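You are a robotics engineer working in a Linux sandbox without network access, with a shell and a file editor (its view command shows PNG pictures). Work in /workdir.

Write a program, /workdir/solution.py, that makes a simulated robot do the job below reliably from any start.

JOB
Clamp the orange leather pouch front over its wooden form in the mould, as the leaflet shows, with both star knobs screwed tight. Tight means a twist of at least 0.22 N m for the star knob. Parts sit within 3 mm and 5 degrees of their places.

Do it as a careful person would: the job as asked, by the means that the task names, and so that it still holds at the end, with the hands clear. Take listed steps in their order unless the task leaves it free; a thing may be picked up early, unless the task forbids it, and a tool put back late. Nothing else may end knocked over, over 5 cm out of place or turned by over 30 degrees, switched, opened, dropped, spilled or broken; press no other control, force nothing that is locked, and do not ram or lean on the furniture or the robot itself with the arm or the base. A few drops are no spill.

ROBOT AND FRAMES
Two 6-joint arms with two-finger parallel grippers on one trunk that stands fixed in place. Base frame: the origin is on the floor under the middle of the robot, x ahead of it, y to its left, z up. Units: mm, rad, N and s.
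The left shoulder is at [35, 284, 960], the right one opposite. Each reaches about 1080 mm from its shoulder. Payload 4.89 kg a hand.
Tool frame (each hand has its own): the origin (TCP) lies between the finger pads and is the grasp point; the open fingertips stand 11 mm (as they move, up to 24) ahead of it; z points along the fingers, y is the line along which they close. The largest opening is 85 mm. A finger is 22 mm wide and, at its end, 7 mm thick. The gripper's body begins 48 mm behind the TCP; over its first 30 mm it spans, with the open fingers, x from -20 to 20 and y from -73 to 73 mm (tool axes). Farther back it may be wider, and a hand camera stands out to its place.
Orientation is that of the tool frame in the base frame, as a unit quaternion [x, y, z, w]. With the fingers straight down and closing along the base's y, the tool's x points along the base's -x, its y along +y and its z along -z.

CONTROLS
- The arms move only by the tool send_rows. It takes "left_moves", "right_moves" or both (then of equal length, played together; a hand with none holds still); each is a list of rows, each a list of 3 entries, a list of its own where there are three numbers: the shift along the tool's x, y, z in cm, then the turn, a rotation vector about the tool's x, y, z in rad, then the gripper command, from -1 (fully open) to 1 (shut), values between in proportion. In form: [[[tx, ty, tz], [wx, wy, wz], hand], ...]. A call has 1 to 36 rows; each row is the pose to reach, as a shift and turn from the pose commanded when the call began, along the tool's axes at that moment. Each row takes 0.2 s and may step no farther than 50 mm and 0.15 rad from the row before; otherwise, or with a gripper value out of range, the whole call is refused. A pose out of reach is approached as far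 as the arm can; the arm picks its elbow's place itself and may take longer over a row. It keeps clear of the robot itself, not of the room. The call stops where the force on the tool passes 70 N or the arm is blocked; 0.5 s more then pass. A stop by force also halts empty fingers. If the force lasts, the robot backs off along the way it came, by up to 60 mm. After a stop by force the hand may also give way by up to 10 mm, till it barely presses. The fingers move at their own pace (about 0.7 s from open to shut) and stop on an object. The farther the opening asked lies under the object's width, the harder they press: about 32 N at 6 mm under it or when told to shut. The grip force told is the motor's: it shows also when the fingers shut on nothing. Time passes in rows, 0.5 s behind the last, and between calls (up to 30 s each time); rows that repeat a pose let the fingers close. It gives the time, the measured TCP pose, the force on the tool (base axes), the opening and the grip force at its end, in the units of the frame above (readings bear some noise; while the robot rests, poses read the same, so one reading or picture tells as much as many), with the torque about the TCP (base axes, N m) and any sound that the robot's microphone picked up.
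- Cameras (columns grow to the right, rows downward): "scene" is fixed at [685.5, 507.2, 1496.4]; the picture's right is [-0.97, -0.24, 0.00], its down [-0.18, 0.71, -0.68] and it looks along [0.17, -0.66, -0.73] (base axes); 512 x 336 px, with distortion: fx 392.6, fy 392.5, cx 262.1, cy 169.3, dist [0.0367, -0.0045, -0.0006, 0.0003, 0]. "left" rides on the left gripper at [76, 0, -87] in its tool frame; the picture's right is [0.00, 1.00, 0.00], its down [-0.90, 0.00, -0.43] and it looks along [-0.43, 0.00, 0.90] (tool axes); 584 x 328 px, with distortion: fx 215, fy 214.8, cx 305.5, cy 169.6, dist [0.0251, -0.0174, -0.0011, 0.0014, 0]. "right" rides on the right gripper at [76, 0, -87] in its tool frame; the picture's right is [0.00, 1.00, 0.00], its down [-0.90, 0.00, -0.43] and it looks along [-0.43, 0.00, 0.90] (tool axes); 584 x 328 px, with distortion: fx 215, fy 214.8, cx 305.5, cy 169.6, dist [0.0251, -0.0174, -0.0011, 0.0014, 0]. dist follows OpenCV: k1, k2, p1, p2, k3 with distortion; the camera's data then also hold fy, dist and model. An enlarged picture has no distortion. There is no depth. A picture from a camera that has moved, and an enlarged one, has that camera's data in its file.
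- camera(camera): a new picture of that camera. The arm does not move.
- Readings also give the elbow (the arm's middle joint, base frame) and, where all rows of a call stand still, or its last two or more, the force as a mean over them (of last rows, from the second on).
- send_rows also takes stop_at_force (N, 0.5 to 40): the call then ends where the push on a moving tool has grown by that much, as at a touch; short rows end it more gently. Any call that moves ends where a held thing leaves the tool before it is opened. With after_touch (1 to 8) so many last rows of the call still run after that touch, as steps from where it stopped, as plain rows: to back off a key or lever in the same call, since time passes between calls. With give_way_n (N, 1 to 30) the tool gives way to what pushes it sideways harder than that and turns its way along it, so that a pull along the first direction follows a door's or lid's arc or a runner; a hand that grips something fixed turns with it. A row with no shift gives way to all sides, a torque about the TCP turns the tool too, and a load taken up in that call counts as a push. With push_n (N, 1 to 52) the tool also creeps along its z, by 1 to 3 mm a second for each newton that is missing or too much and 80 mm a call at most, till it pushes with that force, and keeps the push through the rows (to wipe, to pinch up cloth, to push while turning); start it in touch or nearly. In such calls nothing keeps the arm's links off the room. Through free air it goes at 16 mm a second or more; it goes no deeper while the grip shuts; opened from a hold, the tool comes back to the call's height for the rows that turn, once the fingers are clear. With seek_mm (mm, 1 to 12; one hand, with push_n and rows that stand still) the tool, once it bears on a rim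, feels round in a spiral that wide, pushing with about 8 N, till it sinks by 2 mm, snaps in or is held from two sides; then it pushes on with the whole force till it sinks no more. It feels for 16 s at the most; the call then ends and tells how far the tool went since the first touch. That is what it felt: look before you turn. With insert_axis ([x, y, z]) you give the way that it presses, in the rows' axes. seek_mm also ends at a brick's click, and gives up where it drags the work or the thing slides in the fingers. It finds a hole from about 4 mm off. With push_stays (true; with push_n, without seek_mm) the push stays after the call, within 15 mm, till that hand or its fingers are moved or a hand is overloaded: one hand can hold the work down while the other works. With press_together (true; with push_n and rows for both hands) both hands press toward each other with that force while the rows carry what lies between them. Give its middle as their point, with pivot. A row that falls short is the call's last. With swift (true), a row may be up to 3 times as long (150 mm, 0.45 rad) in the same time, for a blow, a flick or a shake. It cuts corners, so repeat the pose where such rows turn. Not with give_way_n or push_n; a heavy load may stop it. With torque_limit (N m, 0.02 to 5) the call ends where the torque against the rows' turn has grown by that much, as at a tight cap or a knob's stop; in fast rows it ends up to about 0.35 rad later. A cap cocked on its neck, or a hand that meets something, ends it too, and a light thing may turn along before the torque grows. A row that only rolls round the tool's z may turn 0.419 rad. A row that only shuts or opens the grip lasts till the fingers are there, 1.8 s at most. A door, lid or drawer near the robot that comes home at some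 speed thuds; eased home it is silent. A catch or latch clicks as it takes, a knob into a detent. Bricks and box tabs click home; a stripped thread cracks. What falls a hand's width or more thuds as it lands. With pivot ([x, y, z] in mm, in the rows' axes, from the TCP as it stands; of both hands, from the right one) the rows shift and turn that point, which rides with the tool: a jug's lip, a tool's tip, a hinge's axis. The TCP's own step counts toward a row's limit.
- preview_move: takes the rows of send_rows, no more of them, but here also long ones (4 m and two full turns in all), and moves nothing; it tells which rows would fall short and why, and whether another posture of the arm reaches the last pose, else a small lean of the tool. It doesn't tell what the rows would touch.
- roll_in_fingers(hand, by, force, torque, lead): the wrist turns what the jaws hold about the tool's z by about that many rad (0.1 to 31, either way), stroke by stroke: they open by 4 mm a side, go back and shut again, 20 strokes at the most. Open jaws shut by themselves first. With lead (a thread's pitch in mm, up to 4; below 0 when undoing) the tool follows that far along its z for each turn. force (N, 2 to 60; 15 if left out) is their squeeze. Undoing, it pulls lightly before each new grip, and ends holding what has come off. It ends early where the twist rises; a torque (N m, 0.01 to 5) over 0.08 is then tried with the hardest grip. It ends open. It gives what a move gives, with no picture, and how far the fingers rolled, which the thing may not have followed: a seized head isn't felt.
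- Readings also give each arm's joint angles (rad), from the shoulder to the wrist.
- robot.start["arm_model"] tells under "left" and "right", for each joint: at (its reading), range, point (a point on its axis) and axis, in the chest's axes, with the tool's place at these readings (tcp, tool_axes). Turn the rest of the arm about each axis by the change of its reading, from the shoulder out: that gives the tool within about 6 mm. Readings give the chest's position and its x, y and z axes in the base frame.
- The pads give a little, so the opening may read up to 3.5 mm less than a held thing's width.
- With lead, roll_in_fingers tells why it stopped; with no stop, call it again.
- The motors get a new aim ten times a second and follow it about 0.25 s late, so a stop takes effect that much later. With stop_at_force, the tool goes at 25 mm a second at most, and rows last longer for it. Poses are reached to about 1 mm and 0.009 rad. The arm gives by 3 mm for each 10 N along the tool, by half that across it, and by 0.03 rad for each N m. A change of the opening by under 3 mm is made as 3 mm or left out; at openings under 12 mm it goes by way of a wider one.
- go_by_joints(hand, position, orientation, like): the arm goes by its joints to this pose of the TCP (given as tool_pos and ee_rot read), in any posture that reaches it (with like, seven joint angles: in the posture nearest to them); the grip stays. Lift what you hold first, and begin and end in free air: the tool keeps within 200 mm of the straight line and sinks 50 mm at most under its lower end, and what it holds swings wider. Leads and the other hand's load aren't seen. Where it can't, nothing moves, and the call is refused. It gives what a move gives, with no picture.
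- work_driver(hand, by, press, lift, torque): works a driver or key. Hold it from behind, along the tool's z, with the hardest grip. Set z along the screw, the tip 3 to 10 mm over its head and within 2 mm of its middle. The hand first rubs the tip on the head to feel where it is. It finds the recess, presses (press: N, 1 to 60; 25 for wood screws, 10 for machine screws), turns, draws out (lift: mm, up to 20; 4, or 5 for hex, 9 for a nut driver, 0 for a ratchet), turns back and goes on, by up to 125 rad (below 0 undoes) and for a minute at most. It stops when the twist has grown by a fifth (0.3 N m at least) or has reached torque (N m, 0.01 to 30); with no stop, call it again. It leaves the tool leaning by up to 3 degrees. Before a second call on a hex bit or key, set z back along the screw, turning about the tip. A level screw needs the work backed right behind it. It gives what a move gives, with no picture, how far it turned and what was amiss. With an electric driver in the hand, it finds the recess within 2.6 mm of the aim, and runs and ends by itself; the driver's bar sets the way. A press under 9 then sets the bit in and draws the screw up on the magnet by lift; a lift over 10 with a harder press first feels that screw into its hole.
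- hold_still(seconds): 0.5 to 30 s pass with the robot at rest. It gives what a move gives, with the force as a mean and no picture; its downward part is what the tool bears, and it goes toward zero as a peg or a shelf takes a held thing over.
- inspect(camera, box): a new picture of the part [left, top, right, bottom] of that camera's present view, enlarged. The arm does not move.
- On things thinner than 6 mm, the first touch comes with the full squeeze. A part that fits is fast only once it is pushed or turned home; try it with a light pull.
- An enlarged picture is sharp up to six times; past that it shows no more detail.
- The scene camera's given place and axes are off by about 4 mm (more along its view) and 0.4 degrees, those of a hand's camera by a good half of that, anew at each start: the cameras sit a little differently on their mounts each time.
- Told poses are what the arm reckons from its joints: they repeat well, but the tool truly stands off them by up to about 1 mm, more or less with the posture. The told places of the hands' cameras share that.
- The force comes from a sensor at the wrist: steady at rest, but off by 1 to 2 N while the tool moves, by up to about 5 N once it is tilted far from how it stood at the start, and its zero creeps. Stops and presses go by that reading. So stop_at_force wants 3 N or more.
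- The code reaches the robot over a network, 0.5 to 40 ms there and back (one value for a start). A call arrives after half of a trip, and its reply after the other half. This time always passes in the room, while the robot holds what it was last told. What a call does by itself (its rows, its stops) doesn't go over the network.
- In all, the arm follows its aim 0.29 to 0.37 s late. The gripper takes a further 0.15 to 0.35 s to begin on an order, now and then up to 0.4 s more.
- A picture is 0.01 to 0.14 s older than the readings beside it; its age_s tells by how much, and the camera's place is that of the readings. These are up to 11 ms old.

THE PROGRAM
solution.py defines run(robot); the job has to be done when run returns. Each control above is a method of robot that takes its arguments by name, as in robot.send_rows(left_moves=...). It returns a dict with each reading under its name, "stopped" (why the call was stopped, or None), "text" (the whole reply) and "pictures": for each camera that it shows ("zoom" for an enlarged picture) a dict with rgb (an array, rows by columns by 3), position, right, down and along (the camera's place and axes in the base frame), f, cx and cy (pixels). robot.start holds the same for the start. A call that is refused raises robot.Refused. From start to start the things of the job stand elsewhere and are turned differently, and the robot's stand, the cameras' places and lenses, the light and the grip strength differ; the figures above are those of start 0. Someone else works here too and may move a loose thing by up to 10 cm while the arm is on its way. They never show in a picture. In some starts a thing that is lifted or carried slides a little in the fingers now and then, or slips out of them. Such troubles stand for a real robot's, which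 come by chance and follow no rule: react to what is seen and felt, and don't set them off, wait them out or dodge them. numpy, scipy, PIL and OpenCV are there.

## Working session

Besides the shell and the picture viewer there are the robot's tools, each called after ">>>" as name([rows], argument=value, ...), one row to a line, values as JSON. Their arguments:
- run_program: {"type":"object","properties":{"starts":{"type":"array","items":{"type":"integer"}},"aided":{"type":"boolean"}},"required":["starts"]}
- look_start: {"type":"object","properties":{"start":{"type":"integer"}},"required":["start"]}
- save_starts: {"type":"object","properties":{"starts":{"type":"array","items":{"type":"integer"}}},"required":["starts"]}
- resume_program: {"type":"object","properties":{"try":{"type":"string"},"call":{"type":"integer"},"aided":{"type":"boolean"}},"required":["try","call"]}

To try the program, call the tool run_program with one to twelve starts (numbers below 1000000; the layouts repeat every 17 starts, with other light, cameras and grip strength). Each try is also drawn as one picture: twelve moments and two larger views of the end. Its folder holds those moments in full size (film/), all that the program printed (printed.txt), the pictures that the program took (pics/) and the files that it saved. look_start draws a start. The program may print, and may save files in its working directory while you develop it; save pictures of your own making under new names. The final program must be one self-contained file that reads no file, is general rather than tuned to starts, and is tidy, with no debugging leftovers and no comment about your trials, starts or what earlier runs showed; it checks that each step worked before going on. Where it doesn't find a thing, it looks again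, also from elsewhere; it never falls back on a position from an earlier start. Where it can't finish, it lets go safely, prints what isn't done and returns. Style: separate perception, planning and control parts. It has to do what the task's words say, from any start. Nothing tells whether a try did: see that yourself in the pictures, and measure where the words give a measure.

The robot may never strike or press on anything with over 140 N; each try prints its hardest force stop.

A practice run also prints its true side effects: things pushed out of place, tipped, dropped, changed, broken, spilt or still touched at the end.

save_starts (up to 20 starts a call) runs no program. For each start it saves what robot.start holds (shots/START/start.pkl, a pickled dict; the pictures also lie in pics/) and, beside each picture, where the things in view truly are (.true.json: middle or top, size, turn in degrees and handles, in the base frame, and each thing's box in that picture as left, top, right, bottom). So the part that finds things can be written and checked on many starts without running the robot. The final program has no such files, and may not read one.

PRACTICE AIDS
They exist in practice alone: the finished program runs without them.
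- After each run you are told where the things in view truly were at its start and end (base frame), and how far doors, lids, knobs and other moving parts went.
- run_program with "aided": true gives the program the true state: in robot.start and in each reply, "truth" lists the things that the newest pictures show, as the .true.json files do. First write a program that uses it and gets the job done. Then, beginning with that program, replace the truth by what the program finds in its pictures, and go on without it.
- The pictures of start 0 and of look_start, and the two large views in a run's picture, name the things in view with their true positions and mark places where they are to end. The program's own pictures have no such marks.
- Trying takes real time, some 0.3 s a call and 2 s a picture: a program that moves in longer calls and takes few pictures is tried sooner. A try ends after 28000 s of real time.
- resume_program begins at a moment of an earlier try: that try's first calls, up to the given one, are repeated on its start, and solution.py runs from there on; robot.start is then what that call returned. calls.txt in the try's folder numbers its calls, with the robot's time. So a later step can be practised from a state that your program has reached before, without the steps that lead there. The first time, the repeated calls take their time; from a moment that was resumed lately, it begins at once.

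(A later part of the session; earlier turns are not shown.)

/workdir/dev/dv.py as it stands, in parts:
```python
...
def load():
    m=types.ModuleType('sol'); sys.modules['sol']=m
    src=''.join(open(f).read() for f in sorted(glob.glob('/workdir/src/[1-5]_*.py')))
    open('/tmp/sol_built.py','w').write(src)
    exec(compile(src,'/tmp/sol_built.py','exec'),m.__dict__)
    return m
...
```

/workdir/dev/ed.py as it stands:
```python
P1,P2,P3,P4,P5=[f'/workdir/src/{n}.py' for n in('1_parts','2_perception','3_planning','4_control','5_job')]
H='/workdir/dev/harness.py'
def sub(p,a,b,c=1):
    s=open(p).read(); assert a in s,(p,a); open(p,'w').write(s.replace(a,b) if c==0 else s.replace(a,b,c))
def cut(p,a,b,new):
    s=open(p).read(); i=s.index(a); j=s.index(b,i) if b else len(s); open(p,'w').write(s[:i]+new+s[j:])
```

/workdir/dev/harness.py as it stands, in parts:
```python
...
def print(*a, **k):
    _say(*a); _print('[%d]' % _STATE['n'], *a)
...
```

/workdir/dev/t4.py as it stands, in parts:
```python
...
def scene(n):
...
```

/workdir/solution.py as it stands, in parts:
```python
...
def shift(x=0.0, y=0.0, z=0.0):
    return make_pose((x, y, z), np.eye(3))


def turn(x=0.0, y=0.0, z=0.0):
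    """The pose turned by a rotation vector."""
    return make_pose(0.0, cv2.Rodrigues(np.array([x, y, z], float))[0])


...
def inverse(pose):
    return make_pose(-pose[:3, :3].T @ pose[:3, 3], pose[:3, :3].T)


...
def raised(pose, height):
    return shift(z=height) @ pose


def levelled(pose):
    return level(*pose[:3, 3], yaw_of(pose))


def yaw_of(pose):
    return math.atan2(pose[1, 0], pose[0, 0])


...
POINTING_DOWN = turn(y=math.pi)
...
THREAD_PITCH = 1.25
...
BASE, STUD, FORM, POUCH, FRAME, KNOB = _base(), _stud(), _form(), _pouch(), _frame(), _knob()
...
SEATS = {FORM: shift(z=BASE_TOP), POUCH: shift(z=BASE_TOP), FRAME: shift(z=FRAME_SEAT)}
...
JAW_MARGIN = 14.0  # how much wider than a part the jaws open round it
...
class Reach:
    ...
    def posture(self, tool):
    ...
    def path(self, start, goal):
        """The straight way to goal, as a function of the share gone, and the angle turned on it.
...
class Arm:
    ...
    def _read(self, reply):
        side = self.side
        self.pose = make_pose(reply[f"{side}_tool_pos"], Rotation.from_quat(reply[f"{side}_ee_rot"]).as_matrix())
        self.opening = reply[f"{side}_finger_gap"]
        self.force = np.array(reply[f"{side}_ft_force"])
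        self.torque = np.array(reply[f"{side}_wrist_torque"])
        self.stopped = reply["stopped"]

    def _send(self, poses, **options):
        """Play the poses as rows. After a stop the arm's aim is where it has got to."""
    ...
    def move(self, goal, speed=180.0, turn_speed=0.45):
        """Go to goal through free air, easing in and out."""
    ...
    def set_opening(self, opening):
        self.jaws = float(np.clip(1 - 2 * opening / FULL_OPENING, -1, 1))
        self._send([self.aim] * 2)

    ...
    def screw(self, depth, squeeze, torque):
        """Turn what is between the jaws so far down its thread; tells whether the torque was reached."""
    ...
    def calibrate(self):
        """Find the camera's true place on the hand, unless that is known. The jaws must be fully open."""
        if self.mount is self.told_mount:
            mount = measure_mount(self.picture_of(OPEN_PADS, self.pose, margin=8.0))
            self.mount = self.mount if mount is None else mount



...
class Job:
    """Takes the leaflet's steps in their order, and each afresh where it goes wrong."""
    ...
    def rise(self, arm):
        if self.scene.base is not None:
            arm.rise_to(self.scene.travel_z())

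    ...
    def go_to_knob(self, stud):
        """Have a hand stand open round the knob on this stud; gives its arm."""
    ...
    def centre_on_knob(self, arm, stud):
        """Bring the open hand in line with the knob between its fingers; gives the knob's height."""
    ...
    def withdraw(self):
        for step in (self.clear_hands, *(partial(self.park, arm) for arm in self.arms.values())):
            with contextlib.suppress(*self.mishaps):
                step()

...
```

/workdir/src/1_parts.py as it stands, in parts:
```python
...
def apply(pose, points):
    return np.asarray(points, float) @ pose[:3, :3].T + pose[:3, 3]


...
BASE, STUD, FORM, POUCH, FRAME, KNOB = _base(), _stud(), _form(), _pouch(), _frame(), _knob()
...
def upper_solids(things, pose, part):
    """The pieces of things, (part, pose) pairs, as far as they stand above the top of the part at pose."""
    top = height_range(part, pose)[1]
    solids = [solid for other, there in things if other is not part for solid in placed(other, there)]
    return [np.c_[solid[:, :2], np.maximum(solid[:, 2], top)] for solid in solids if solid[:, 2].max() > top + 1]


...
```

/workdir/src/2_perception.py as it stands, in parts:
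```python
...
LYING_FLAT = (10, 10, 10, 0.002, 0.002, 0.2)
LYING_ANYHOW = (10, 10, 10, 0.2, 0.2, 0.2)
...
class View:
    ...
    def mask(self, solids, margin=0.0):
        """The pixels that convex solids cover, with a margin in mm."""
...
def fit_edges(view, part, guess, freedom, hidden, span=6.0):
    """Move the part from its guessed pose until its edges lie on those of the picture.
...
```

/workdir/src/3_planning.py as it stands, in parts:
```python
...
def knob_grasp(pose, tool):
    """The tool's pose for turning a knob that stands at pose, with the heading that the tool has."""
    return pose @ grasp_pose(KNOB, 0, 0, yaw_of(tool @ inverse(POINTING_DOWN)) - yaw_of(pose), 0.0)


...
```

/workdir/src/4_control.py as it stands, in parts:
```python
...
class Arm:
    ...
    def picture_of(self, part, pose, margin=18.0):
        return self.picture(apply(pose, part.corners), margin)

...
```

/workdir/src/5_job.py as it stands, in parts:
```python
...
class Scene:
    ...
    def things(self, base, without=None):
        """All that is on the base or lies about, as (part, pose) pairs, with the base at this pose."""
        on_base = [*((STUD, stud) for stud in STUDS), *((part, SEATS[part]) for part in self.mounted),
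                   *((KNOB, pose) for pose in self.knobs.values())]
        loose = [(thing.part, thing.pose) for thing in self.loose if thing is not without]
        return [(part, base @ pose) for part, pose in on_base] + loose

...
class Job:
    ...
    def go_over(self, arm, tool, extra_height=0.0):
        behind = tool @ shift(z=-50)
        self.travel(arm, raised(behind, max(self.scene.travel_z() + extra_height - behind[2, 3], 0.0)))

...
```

```bash
cd /workdir; cat > dev/mk_resume.py <<'EOF'
"""mk_resume.py RUN CALL exp.py : solution.py that rebuilds the job's state at that call and runs experiment(job)."""
import sys,pickle,base64,subprocess,numpy as np
sys.path.insert(0,'/workdir/dev')
run,call,exp=sys.argv[1],int(sys.argv[2]),sys.argv[3]
R=pickle.load(open(f'/workdir/runs/{run}/rec.pkl','rb'))
import cv2
st=dict(R['log'][0][2]); pics={}
for k,v in st['pictures'].items():
    pics[k]={a:(np.asarray(b).tolist() if a!='rgb' else cv2.imdecode(b,1).shape) for a,b in v.items()}
st['pictures']=pics; st.pop('text',None)
base=[t[4][1][1] for t in R['views'] if t[0]=='mould' and t[1]<=call and t[4][1][1] is not None][-1]
knobs={}
for t in R['views']:
    if t[0]=='knob' and t[1]<=call and t[4][1][1] is not None:
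        p=np.linalg.inv(base)@t[4][1][1]; knobs[int(p[0,3]<0)]=p.tolist()
def plain(x):
    if isinstance(x,dict): return {k:plain(v) for k,v in x.items()}
    if isinstance(x,(list,tuple)): return [plain(v) for v in x]
    if isinstance(x,np.ndarray): return x.tolist()
    if isinstance(x,np.generic): return x.item()
    return x
src=''.join(open(f'/workdir/src/{n}.py').read() for n in('1_parts','2_perception','3_planning','4_control','5_job'))+open('/workdir/dev/harness.py').read()
src+=f'''
_ST={plain(st)!r}
_BASE=np.array({base.tolist()!r}); _KNOBS={knobs!r}
for _p in _ST['pictures'].values(): _p['rgb']=np.zeros(_p['rgb'],np.uint8)
def _run(robot):
    robot.start=_ST
    job=Job(robot); r=robot.hold_still(seconds=0.5)
    s=job.scene; s.base=_BASE; s.mat_z=_BASE[2,3]; s.mounted=list(SEATS); s.knobs={{k:levelled(np.array(v)) for k,v in _KNOBS.items()}}
    s.mat=np.array([[600,-500],[950,-500],[950,400],[600,400]],np.float32)
    for arm in job.arms.values():
        arm._read(r); arm.aim=arm.pose; arm.jaws=1-2*min(arm.opening,85)/85
        job.rise(arm); arm.set_opening(85); arm.calibrate()
    experiment(job)
'''+open(exp).read()
open('/workdir/solution.py','w').write(src)
subprocess.run(['python3','-m','py_compile','/workdir/solution.py'],check=True); print('ok',knobs.keys())
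EOF
cat > dev/lib_knob.py <<'EOF'
def kstate(job, arm, stud, label):
    h = job.centre_on_knob(arm, stud)
    print('%-26s stud %d height %.2f yaw %.1f' % (label, stud, h, np.degrees(yaw_of(job.scene.knobs[stud])) % 60))
    return h
def to_flats(job, arm, stud):
    knob = job.scene.base @ job.scene.knobs[stud]
    have = yaw_of(arm.aim @ inverse(POINTING_DOWN))
    d = (yaw_of(knob) + math.pi / 12 - have + math.pi / 12) % (math.pi / 6) - math.pi / 12
    arm.move(arm.aim @ turn(z=-d))
def curve(job, arm, stud, total, step=0.1, limit=0.55):
    """turn by total in plain steps, print the torques at rest"""
    room = arm.reach.roll_limit - np.sign(total) * arm.reach.roll_sign * arm.reach.posture(arm.aim).roll
    if room < abs(total) + 0.3:
        arm.move(arm.aim @ turn(z=np.sign(total) * (room - abs(total) - 0.3)))
    job.centre_on_knob(arm, stud); to_flats(job, arm, stud); job.centre_on_knob(arm, stud)
    zero = arm.torque[2]; arm.set_opening(0); out = []
    for k in range(round(abs(total) / step)):
        a = np.sign(total) * step
        arm._send([arm.aim @ shift(z=a * s / math.tau * 1.25) @ turn(z=a * s) for s in (0.5, 1)])
        out.append('%.2f%s' % (arm.torque[2] - zero, '' if arm.opening < 35.9 else '*'))
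        if abs(arm.torque[2] - zero) > limit or arm.opening > 36.3: break
    print('   curve %+.1f:' % total, ' '.join(out))
    arm.set_opening(KNOB.grip_width + JAW_MARGIN)
    job.scene.knobs[stud] = job.scene.knobs[stud] @ turn(z=-np.sign(total) * step * len(out))
def roll(job, arm, stud, turns, squeeze=40, torque=0.35):
    t = arm.screw(turns * THREAD_PITCH, squeeze, torque)
    job.scene.knobs[stud] = raised(job.scene.knobs[stud], -turns * THREAD_PITCH * (0.5 if t else 1))
    kstate(job, arm, stud, 'roll %+.2f %s' % (turns, 'TIGHT' if t else ''))
EOF
cat dev/lib_knob.py > /tmp/e1.py; cat >> /tmp/e1.py <<'EOF'
def experiment(job):
    arm = job.go_to_knob(0); kstate(job, arm, 0, 'as found')
    curve(job, arm, 0, -3.0); kstate(job, arm, 0, 'loosened')
    curve(job, arm, 0, 3.6); kstate(job, arm, 0, 'retightened')
    arm = job.go_to_knob(1); kstate(job, arm, 1, 'as found')
    curve(job, arm, 1, -3.0); kstate(job, arm, 1, 'loosened')
    arm = job.go_to_knob(0); kstate(job, arm, 0, 'as found')
    for k in range(4):
        curve(job, arm, 0, 4.0); kstate(job, arm, 0, 'on')
    arm = job.go_to_knob(1); kstate(job, arm, 1, 'as found')
    curve(job, arm, 1, 4.0); kstate(job, arm, 1, 'retightened')
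    job.withdraw()
EOF
python3 dev/mk_resume.py 033_start36 403 /tmp/e1.py
```

```text
ok dict_keys([0, 1])
```

>>> resume_program(try="033_start36", call=403)

```text
start 36: the program ran to its end; ended at 1191 s after 195 calls; force stops 0; side effects: none; picture: runs/034_start36/film.png
truly, at the start (base frame, mm): mould base middle [766.0, -134.0, 775.0], turned -104.0 degrees; pouch form middle [791.0, 92.0, 764.0], turned -90.0 degrees; moulded pouch front middle [896.0, 92.0, 766.0], turned -90.0 degrees; clamp frame middle [796.0, -378.0, 768.0], turned -90.0 degrees; star knob middle [901.0, -338.0, 764.0], turned -90.0 degrees; star knob middle [901.0, -418.0, 764.0], turned -90.0 degrees
truly, at the end (base frame, mm): mould base middle [764.0, -134.0, 775.0], turned -105.0 degrees; pouch form middle [763.0, -134.0, 782.0], turned -105.0 degrees; moulded pouch front middle [763.0, -135.0, 784.0], turned -105.0 degrees; clamp frame middle [763.0, -134.0, 779.0], turned -105.0 degrees; star knob middle [786.0, -49.0, 797.0], turned 102.0 degrees; star knob middle [742.0, -219.0, 798.0], turned -137.0 degrees
[13] as found                   stud 0 height 34.25 yaw 12.7
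[47]    curve -3.0: -0.33 -0.31 -0.30 -0.33 -0.26 -0.27 -0.28 -0.27 -0.25 -0.27 -0.24 -0.25 -0.26 -0.26* -0.30* -0.25* -0.27* -0.26* -0.30* -0.25* -0.22* -0.26* -0.28* -0.31* -0.27* -0.25* -0.27* -0.27* -0.26* -0.24*
[49] loosened                   stud 0 height 34.90 yaw 2.5
[89]    curve +3.6: 0.27 0.35 0.32 0.28 0.34 0.32 0.30 0.36 0.31 0.35 0.32 0.31 0.35 0.39 0.35 0.36 0.32 0.40 0.37 0.39* 0.34* 0.34* 0.38* 0.37* 0.37* 0.40* 0.36* 0.37* 0.38* 0.38* 0.41* 0.42* 0.41* 0.40* 0.22* 0.37*
[91] retightened                stud 0 height 34.18 yaw 38.8
[101] as found                   stud 1 height 32.01 yaw 23.1
[106]    curve -3.0: -0.46*
[108] loosened                   stud 1 height 32.23 yaw 23.2
[118] as found                   stud 0 height 34.25 yaw 39.2
[147]    curve +4.0: 0.41* 0.36* 0.40* 0.40* 0.44* 0.40* 0.39* 0.43* 0.43* 0.42* 0.47* 0.44* 0.47* 0.48* 0.47* 0.46* 0.46* 0.47* 0.48* 0.52* 0.49* 0.32* 0.37*
[149] on                         stud 0 height 33.77 yaw 36.3
[156]    curve +4.0: 0.49* 0.31*
[158] on                         stud 0 height 33.79 yaw 30.0
[164]    curve +4.0: 0.43* 0.36*
[166] on                         stud 0 height 33.84 yaw 28.1
[172]    curve +4.0: 0.46*
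[175] on                         stud 0 height 33.69 yaw 27.7
[184] as found                   stud 1 height 31.94 yaw 27.0
[190]    curve +4.0: 0.40*
[192] retightened                stud 1 height 31.92 yaw 26.9
```

```bash
cd /workdir; cat >> dev/lib_knob.py <<'EOF'
def fstate(job, arm):
    s = job.scene
    job.go_over(arm, knob_grasp(s.base @ shift(z=33), arm.aim), extra_height=0)
    v = arm.picture_of(BASE, s.base)
    pose = s.base @ SEATS[FRAME]
    for reach, fr in ((6, LYING_FLAT), (4, LYING_ANYHOW), (2.5, LYING_ANYHOW)):
        hid = v.gripper | v.mask(upper_solids(s.things(s.base), s.base @ SEATS[FRAME], FRAME), margin=reach / 2 + .5)
        f = fit_edges(v, FRAME, pose, fr, hid, reach); pose = f.pose
    print('FRAME top at stud 0, 1:', [round(apply(pose, (x, 0, 12))[2] - s.mat_z, 1) for x in (88, -88)], round(f.support, 2))
EOF
cat dev/lib_knob.py > /tmp/e2.py; cat >> /tmp/e2.py <<'EOF'
def experiment(job):
    arm = job.go_to_knob(0); kstate(job, arm, 0, 'as found')
    curve(job, arm, 0, 0.3, step=0.02, limit=0.45); kstate(job, arm, 0, 'on')
    fstate(job, arm); arm = job.go_to_knob(0)
    curve(job, arm, 0, -4.0, step=0.13); kstate(job, arm, 0, 'loosened')
    curve(job, arm, 0, -4.0, step=0.13); kstate(job, arm, 0, 'loosened')
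    fstate(job, arm); arm = job.go_to_knob(0)
    roll(job, arm, 0, -1.5)
    fstate(job, arm)
    arm = job.go_to_knob(1); kstate(job, arm, 1, 'as found')
    curve(job, arm, 1, 4.0, limit=0.45); kstate(job, arm, 1, 'on')
    fstate(job, arm); arm = job.go_to_knob(1)
    curve(job, arm, 1, -3.0); kstate(job, arm, 1, 'loosened')
    curve(job, arm, 1, 4.0, limit=0.45); kstate(job, arm, 1, 'retightened')
    arm = job.go_to_knob(0); kstate(job, arm, 0, 'as found')
    for k in range(5):
        curve(job, arm, 0, 4.0, step=0.13, limit=0.45); kstate(job, arm, 0, 'on')
    fstate(job, arm)
    job.withdraw()
EOF
python3 dev/mk_resume.py 026_start107 168 /tmp/e2.py; for r in 025_start36 026_start36 021_start53 026_start53 033_start53 026_start80 025_start80; do echo $r $(grep "  knob (" runs/$r/log.txt | awk '{print $(NF>0?0:0)}' | sed 's/.*knob (\([^ ]*\) \([^ ]*\) \([^ ]*\) .*/\3/' | tr '\n' ' '); done
```

```text
ok dict_keys([0, 1])
025_start36 791.9 788.8 786.5 791.8 788.6 786.1 784.1 786.1 784.7 784.6 784.2 784.4 784.5 784.3 784.2
026_start36 792.0 789.0 786.6 791.7 788.5 786.2 783.9 786.2 784.5 784.3 784.2 784.4 784.4 783.9 783.9
021_start53 792.7 789.4 786.3 785.1 792.5 789.2 786.2 785.4 785.1 785.4 785.7 785.8 785.5 785.7 785.6 785.8 785.8 785.7 785.6 785.7 785.5 785.5 785.3 785.4 785.3 785.4 785.4 785.2
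026_start53 792.7 789.3 786.4 792.7 789.4 786.3 785.2 786.0 785.4 785.2 785.2 785.2 785.2 785.2 785.2 785.2
033_start53 792.7 789.5 786.4 792.7 789.5 786.4 785.0 785.1 786.0 785.3 785.5 785.4 785.3 784.9 785.0
026_start80 793.3 789.9 786.8 792.1 788.7 786.1 784.0 786.7 785.9 784.0 783.8 786.2 785.7 784.3 784.3
025_start80 793.4 790.2 787.1 791.9 788.8 785.6 784.2 786.7 786.0 784.5 784.4 786.0 785.9 784.5 784.5
```

>>> resume_program(try="026_start107", call=168)

```text
start 107: the program ran to its end; ended at 1156 s after 397 calls; force stops 0; side effects: none; picture: runs/035_start107/film.png
truly, at the start (base frame, mm): mould base middle [768.0, 4.0, 775.0], turned 162.0 degrees; pouch form middle [795.0, 225.0, 764.0], turned -91.0 degrees; moulded pouch front middle [929.0, 224.0, 766.0], turned -105.0 degrees; clamp frame middle [793.0, -245.0, 768.0], turned -91.0 degrees; star knob middle [899.0, -206.0, 764.0], turned -91.0 degrees; star knob middle [914.0, -274.0, 764.0], turned 36.0 degrees; pouch mould board middle [831.0, 5.0, 751.0], turned -91.0 degrees
truly, at the end (base frame, mm): mould base middle [768.0, 3.0, 775.0], turned 162.0 degrees; moulded pouch front middle [767.0, 4.0, 784.0], turned 162.0 degrees; clamp frame middle [769.0, 4.0, 779.0], turned 162.0 degrees; star knob middle [684.0, 30.0, 799.0], turned -74.0 degrees; star knob middle [852.0, -23.0, 797.0], turned -140.0 degrees
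0.13 -0.12 -0.13 -0.10 -0.12 -0.09 -0.08 -0.08 -0.08 -0.07 -0.09 -0.07 -0.08 -0.05 -0.08 -0.06 -0.07 -0.07 -0.06 -0.06 -0.05 -0.06 -0.05 -0.06
[72] loosened                   stud 0 height 34.09 yaw 50.9
[109]    curve -4.0: -0.05 -0.05 -0.05 -0.04 -0.05 -0.06 -0.05 -0.04 -0.05 -0.05 -0.04 -0.03 -0.05 -0.04 -0.05 -0.05 -0.04 -0.06 -0.04 -0.04 -0.04 -0.04 -0.04 -0.04 -0.06 -0.05 -0.04 -0.04 -0.05 -0.03 -0.05
[112] loosened                   stud 0 height 35.02 yaw 41.9
[116] FRAME top at stud 0, 1: [np.float64(34.9), np.float64(33.0)] 0.99
[124] roll -1.50                 stud 0 height 36.76 yaw 41.4
[128] FRAME top at stud 0, 1: [np.float64(34.6), np.float64(32.4)] 1.0
[136] as found                   stud 1 height 33.22 yaw 10.4
[166]    curve +4.0: 0.05 0.05 0.05 0.06 0.05 0.05 0.05 0.05 0.05 0.05 0.06 0.06 0.06 0.07 0.08 0.08 0.08 0.10 0.06 0.11 0.12 0.14 0.17 0.19 0.67*
[168] on                         stud 1 height 32.75 yaw 49.0
[172] FRAME top at stud 0, 1: [np.float64(36.4), np.float64(31.6)] 0.99
[212]    curve -3.0: -0.07 -0.08 -0.06 -0.04 -0.02 -0.04 -0.07 -0.07 -0.05 -0.05 -0.05 -0.05 -0.04 -0.04 -0.04 -0.04 -0.05 -0.04 -0.04 -0.05 -0.04 -0.04 -0.05 -0.04 -0.05 -0.05 -0.04 -0.04 -0.05 -0.04
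[214] loosened                   stud 1 height 33.76 yaw 40.7
[249]    curve +4.0: 0.04 0.04 0.03 0.04 0.05 0.04 0.05 0.05 0.05 0.04 0.04 0.03 0.05 0.04 0.05 0.05 0.05 0.05 0.06 0.07 0.07 0.08 0.07 0.04 0.08 0.10 0.12 0.14 0.19 0.21 0.90*
[251] retightened                stud 1 height 32.93 yaw 48.7
[261] as found                   stud 0 height 36.46 yaw 40.9
[297]    curve +4.0: 0.06 0.08 0.06 0.06 0.06 0.08 0.07 0.06 0.07 0.06 0.07 0.07 0.08 0.07 0.07 0.08 0.08 0.08 0.08 0.08 0.08 0.09 0.08 0.10 0.10 0.07 0.09 0.09 0.08 0.04 0.09
[299] on                         stud 0 height 36.14 yaw 49.9
[336]    curve +4.0: 0.08 0.09 0.10 0.10 0.10 0.10 0.10 0.09 0.11 0.12 0.10 0.12 0.09 0.09 0.09 0.10 0.12 0.12 0.05 0.11 0.12 0.06 0.11 0.10 0.13 0.14 0.16 0.15 0.14 0.13 0.14
[338] on                         stud 0 height 35.36 yaw 59.2
[366]    curve +4.0: 0.12 0.14 0.33 0.33 0.36 0.36 0.38 0.36 0.38 0.36 0.36 0.33 0.38 0.35 0.39 0.41 0.40 0.39 0.41 0.47
[369] on                         stud 0 height 34.75 yaw 31.2
[379]    curve +4.0: 0.37 0.35 0.50
[382] on                         stud 0 height 34.43 yaw 9.1
[390]    curve +4.0: 0.46
[392] on                         stud 0 height 34.30 yaw 2.6
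[396] FRAME top at stud 0, 1: [np.float64(34.4), np.float64(32.9)] 0.99
```

```bash
cd /workdir; head -8 runs/035_start107/printed.txt; cat runs/027_start107/printed.txt | sed -n 3,27p | awk '{print $4,$7}' | tr '\n' ';'
```

```text
[13] as found                   stud 0 height 32.95 yaw 5.2
[22]    curve +0.3: 0.32 0.30 0.24 0.34 0.57
[24] on                         stud 0 height 33.01 yaw 0.7
[28] FRAME top at stud 0, 1: [np.float64(36.0), np.float64(34.8)] 0.88
[70]    curve -4.0: -0.24 -0.24 -0.19 -0.16 -0.04 -0.03 -0.03 -0.13 -0.12 -0.13 -0.10 -0.12 -0.09 -0.08 -0.08 -0.08 -0.07 -0.09 -0.07 -0.08 -0.05 -0.08 -0.06 -0.07 -0.07 -0.06 -0.06 -0.05 -0.06 -0.05 -0.06
[72] loosened                   stud 0 height 34.09 yaw 50.9
[109]    curve -4.0: -0.05 -0.05 -0.05 -0.04 -0.05 -0.06 -0.05 -0.04 -0.05 -0.05 -0.04 -0.03 -0.05 -0.04 -0.05 -0.05 -0.04 -0.06 -0.04 -0.04 -0.04 -0.04 -0.04 -0.04 -0.06 -0.05 -0.04 -0.04 -0.05 -0.03 -0.05
[112] loosened                   stud 0 height 35.02 yaw 41.9
-0.1 -0.02;-0.3 -0.17;-0.4 -0.12;-0.6 -0.12;-1.0 -0.14;-1.2 -0.10;-1.4 -0.14;-1.6 -0.18;-2.8 -0.08;-3.9 -0.23;-5.1 -0.19;-6.1 -0.18;-7.2 -0.09;-8.6 -0.22;-14.2 -0.11;-19.7 -0.09;-25.4 -0.14;-31.6 -0.02;-37.2 -0.03;-42.8 -0.03;-48.5 -0.05;-54.1 -0.08;-59.9 -0.09;-65.7 -0.08; ;
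```

```bash
cd /workdir/dev; cat > heights.py <<'EOF'
import pickle,glob,sys,numpy as np
rows=[]
for d in [d for p in sys.argv[1:] for d in sorted(glob.glob(f'/workdir/runs/{p}_*'))]:
    try: R=pickle.load(open(d+'/rec.pkl','rb'))
    except Exception: continue
    base=None; H={0:[],1:[]}
    for tag,k,cam,tool,things in R['views']:
        if tag=='mould' and things[1][1] is not None: base=things[1][1]
        if tag=='knob' and things[1][1] is not None:
            p=np.linalg.inv(base)@things[1][1]; H[int(p[0,3]<0)].append((R['log'][k][1].get('camera','?')[0],p[2,3]))
    if H[0] and H[1]:
        rows.append((H[0][-1][1],H[1][-1][1]))
        if '-v' in sys.argv: print(d[-12:],*[' '.join('%s%.1f'%h for h in H[s])+' |' for s in (0,1)])
A=np.array(rows); print(len(A),A.min(0),A.max(0),A.mean(0),np.percentile(A,[2,10,50,90,98]))
EOF
python3 heights.py 019 020 021 025 026; python3 heights.py 033 -v
```

```text
46 [32.47061274 32.07007801] [34.50233604 34.48736839] [33.47562515 33.31470509] [32.32162562 32.59493561 33.42724871 34.06349495 34.47455828]
033_start112 r40.8 r37.2 r35.0 r34.6 r33.4 r33.4 r33.5 | r40.6 r37.2 r34.7 r33.2 r33.2 l33.2 l33.6 l33.5 |
033_start113 r41.0 r37.6 r34.4 r34.2 r33.4 r33.4 | r40.9 r37.7 r34.7 r33.5 r33.4 r33.2 r33.4 r33.5 r33.6 r33.6 |
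033_start114 l40.7 l37.7 l34.5 l34.2 l33.6 l33.6 l33.5 | r41.0 r38.1 r34.9 r33.5 r33.5 r33.7 r33.6 r33.6 |
033_start115 r41.7 r37.9 r34.8 l34.3 l33.1 l33.4 l33.5 | r41.6 r37.9 r34.8 r33.9 r34.0 r34.0 r34.0 r34.1 r33.9 r34.2 r34.1 r34.0 |
033_start116 r40.8 r37.4 r34.5 r34.7 r33.2 r33.2 r33.0 r33.0 | r40.6 r37.7 r34.2 r32.8 r32.9 r32.5 r33.0 r32.8 r32.8 r32.8 r32.8 |
033_start117 r40.8 r37.5 r33.9 r34.0 r33.1 r33.1 | r40.5 r37.5 r34.2 r32.8 r32.9 r32.9 r33.0 r32.8 r32.9 r33.0 r32.7 r32.7 |
033_start118 r41.2 r38.0 r34.8 r34.5 r33.6 r33.5 | r41.0 r37.9 r34.8 r33.5 r33.3 r33.4 r33.6 r33.4 r33.9 r33.3 r33.3 |
033_start119 r41.4 r38.2 r35.0 r34.9 r34.1 r34.3 r34.2 | r41.7 r38.1 r34.9 r33.9 r33.9 r33.8 r33.9 r34.2 |
/033_start36 r40.0 r36.7 r34.2 r34.9 r34.3 r34.2 r34.4 r34.2 r34.3 r34.2 r34.4 r34.2 r34.3 r34.2 r34.2 r34.1 r34.2 r34.2 r34.4 r34.1 r34.3 r34.1 r34.4 r34.3 r34.2 r34.5 r34.2 r33.9 r34.1 r34.3 r34.2 r34.2 r34.2 | r39.5 r36.6 r34.0 r31.7 r31.9 r32.2 r32.3 r32.0 r31.8 r32.5 r31.7 r31.9 |
/033_start53 r41.4 r38.2 r35.1 r34.7 r34.0 r34.2 | r41.3 r38.2 r35.1 r33.7 r33.8 r34.1 r34.0 r33.6 r33.6 |
/033_start78 r41.3 r37.9 r35.1 r34.8 r34.2 r34.2 r34.0 r34.1 r33.8 r33.8 | r41.2 r38.2 r35.0 r33.6 r33.8 r33.6 r33.7 r33.6 r33.6 l33.5 l33.5 l33.4 |
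/033_start80 l41.6 l38.1 l35.2 l34.9 l34.3 l34.4 l34.4 | r40.4 r37.4 r34.4 r32.2 r32.3 r32.2 r32.4 r32.3 r32.4 r32.6 r32.4 r32.3 r32.4 r32.4 r32.4 r32.4 r32.3 r32.4 |
12 [33.02368483 31.92179848] [34.35716886 34.17751441] [33.68707742 33.246583  ] [32.12249793 32.70491958 33.51099634 34.19073593 34.28788693]
```

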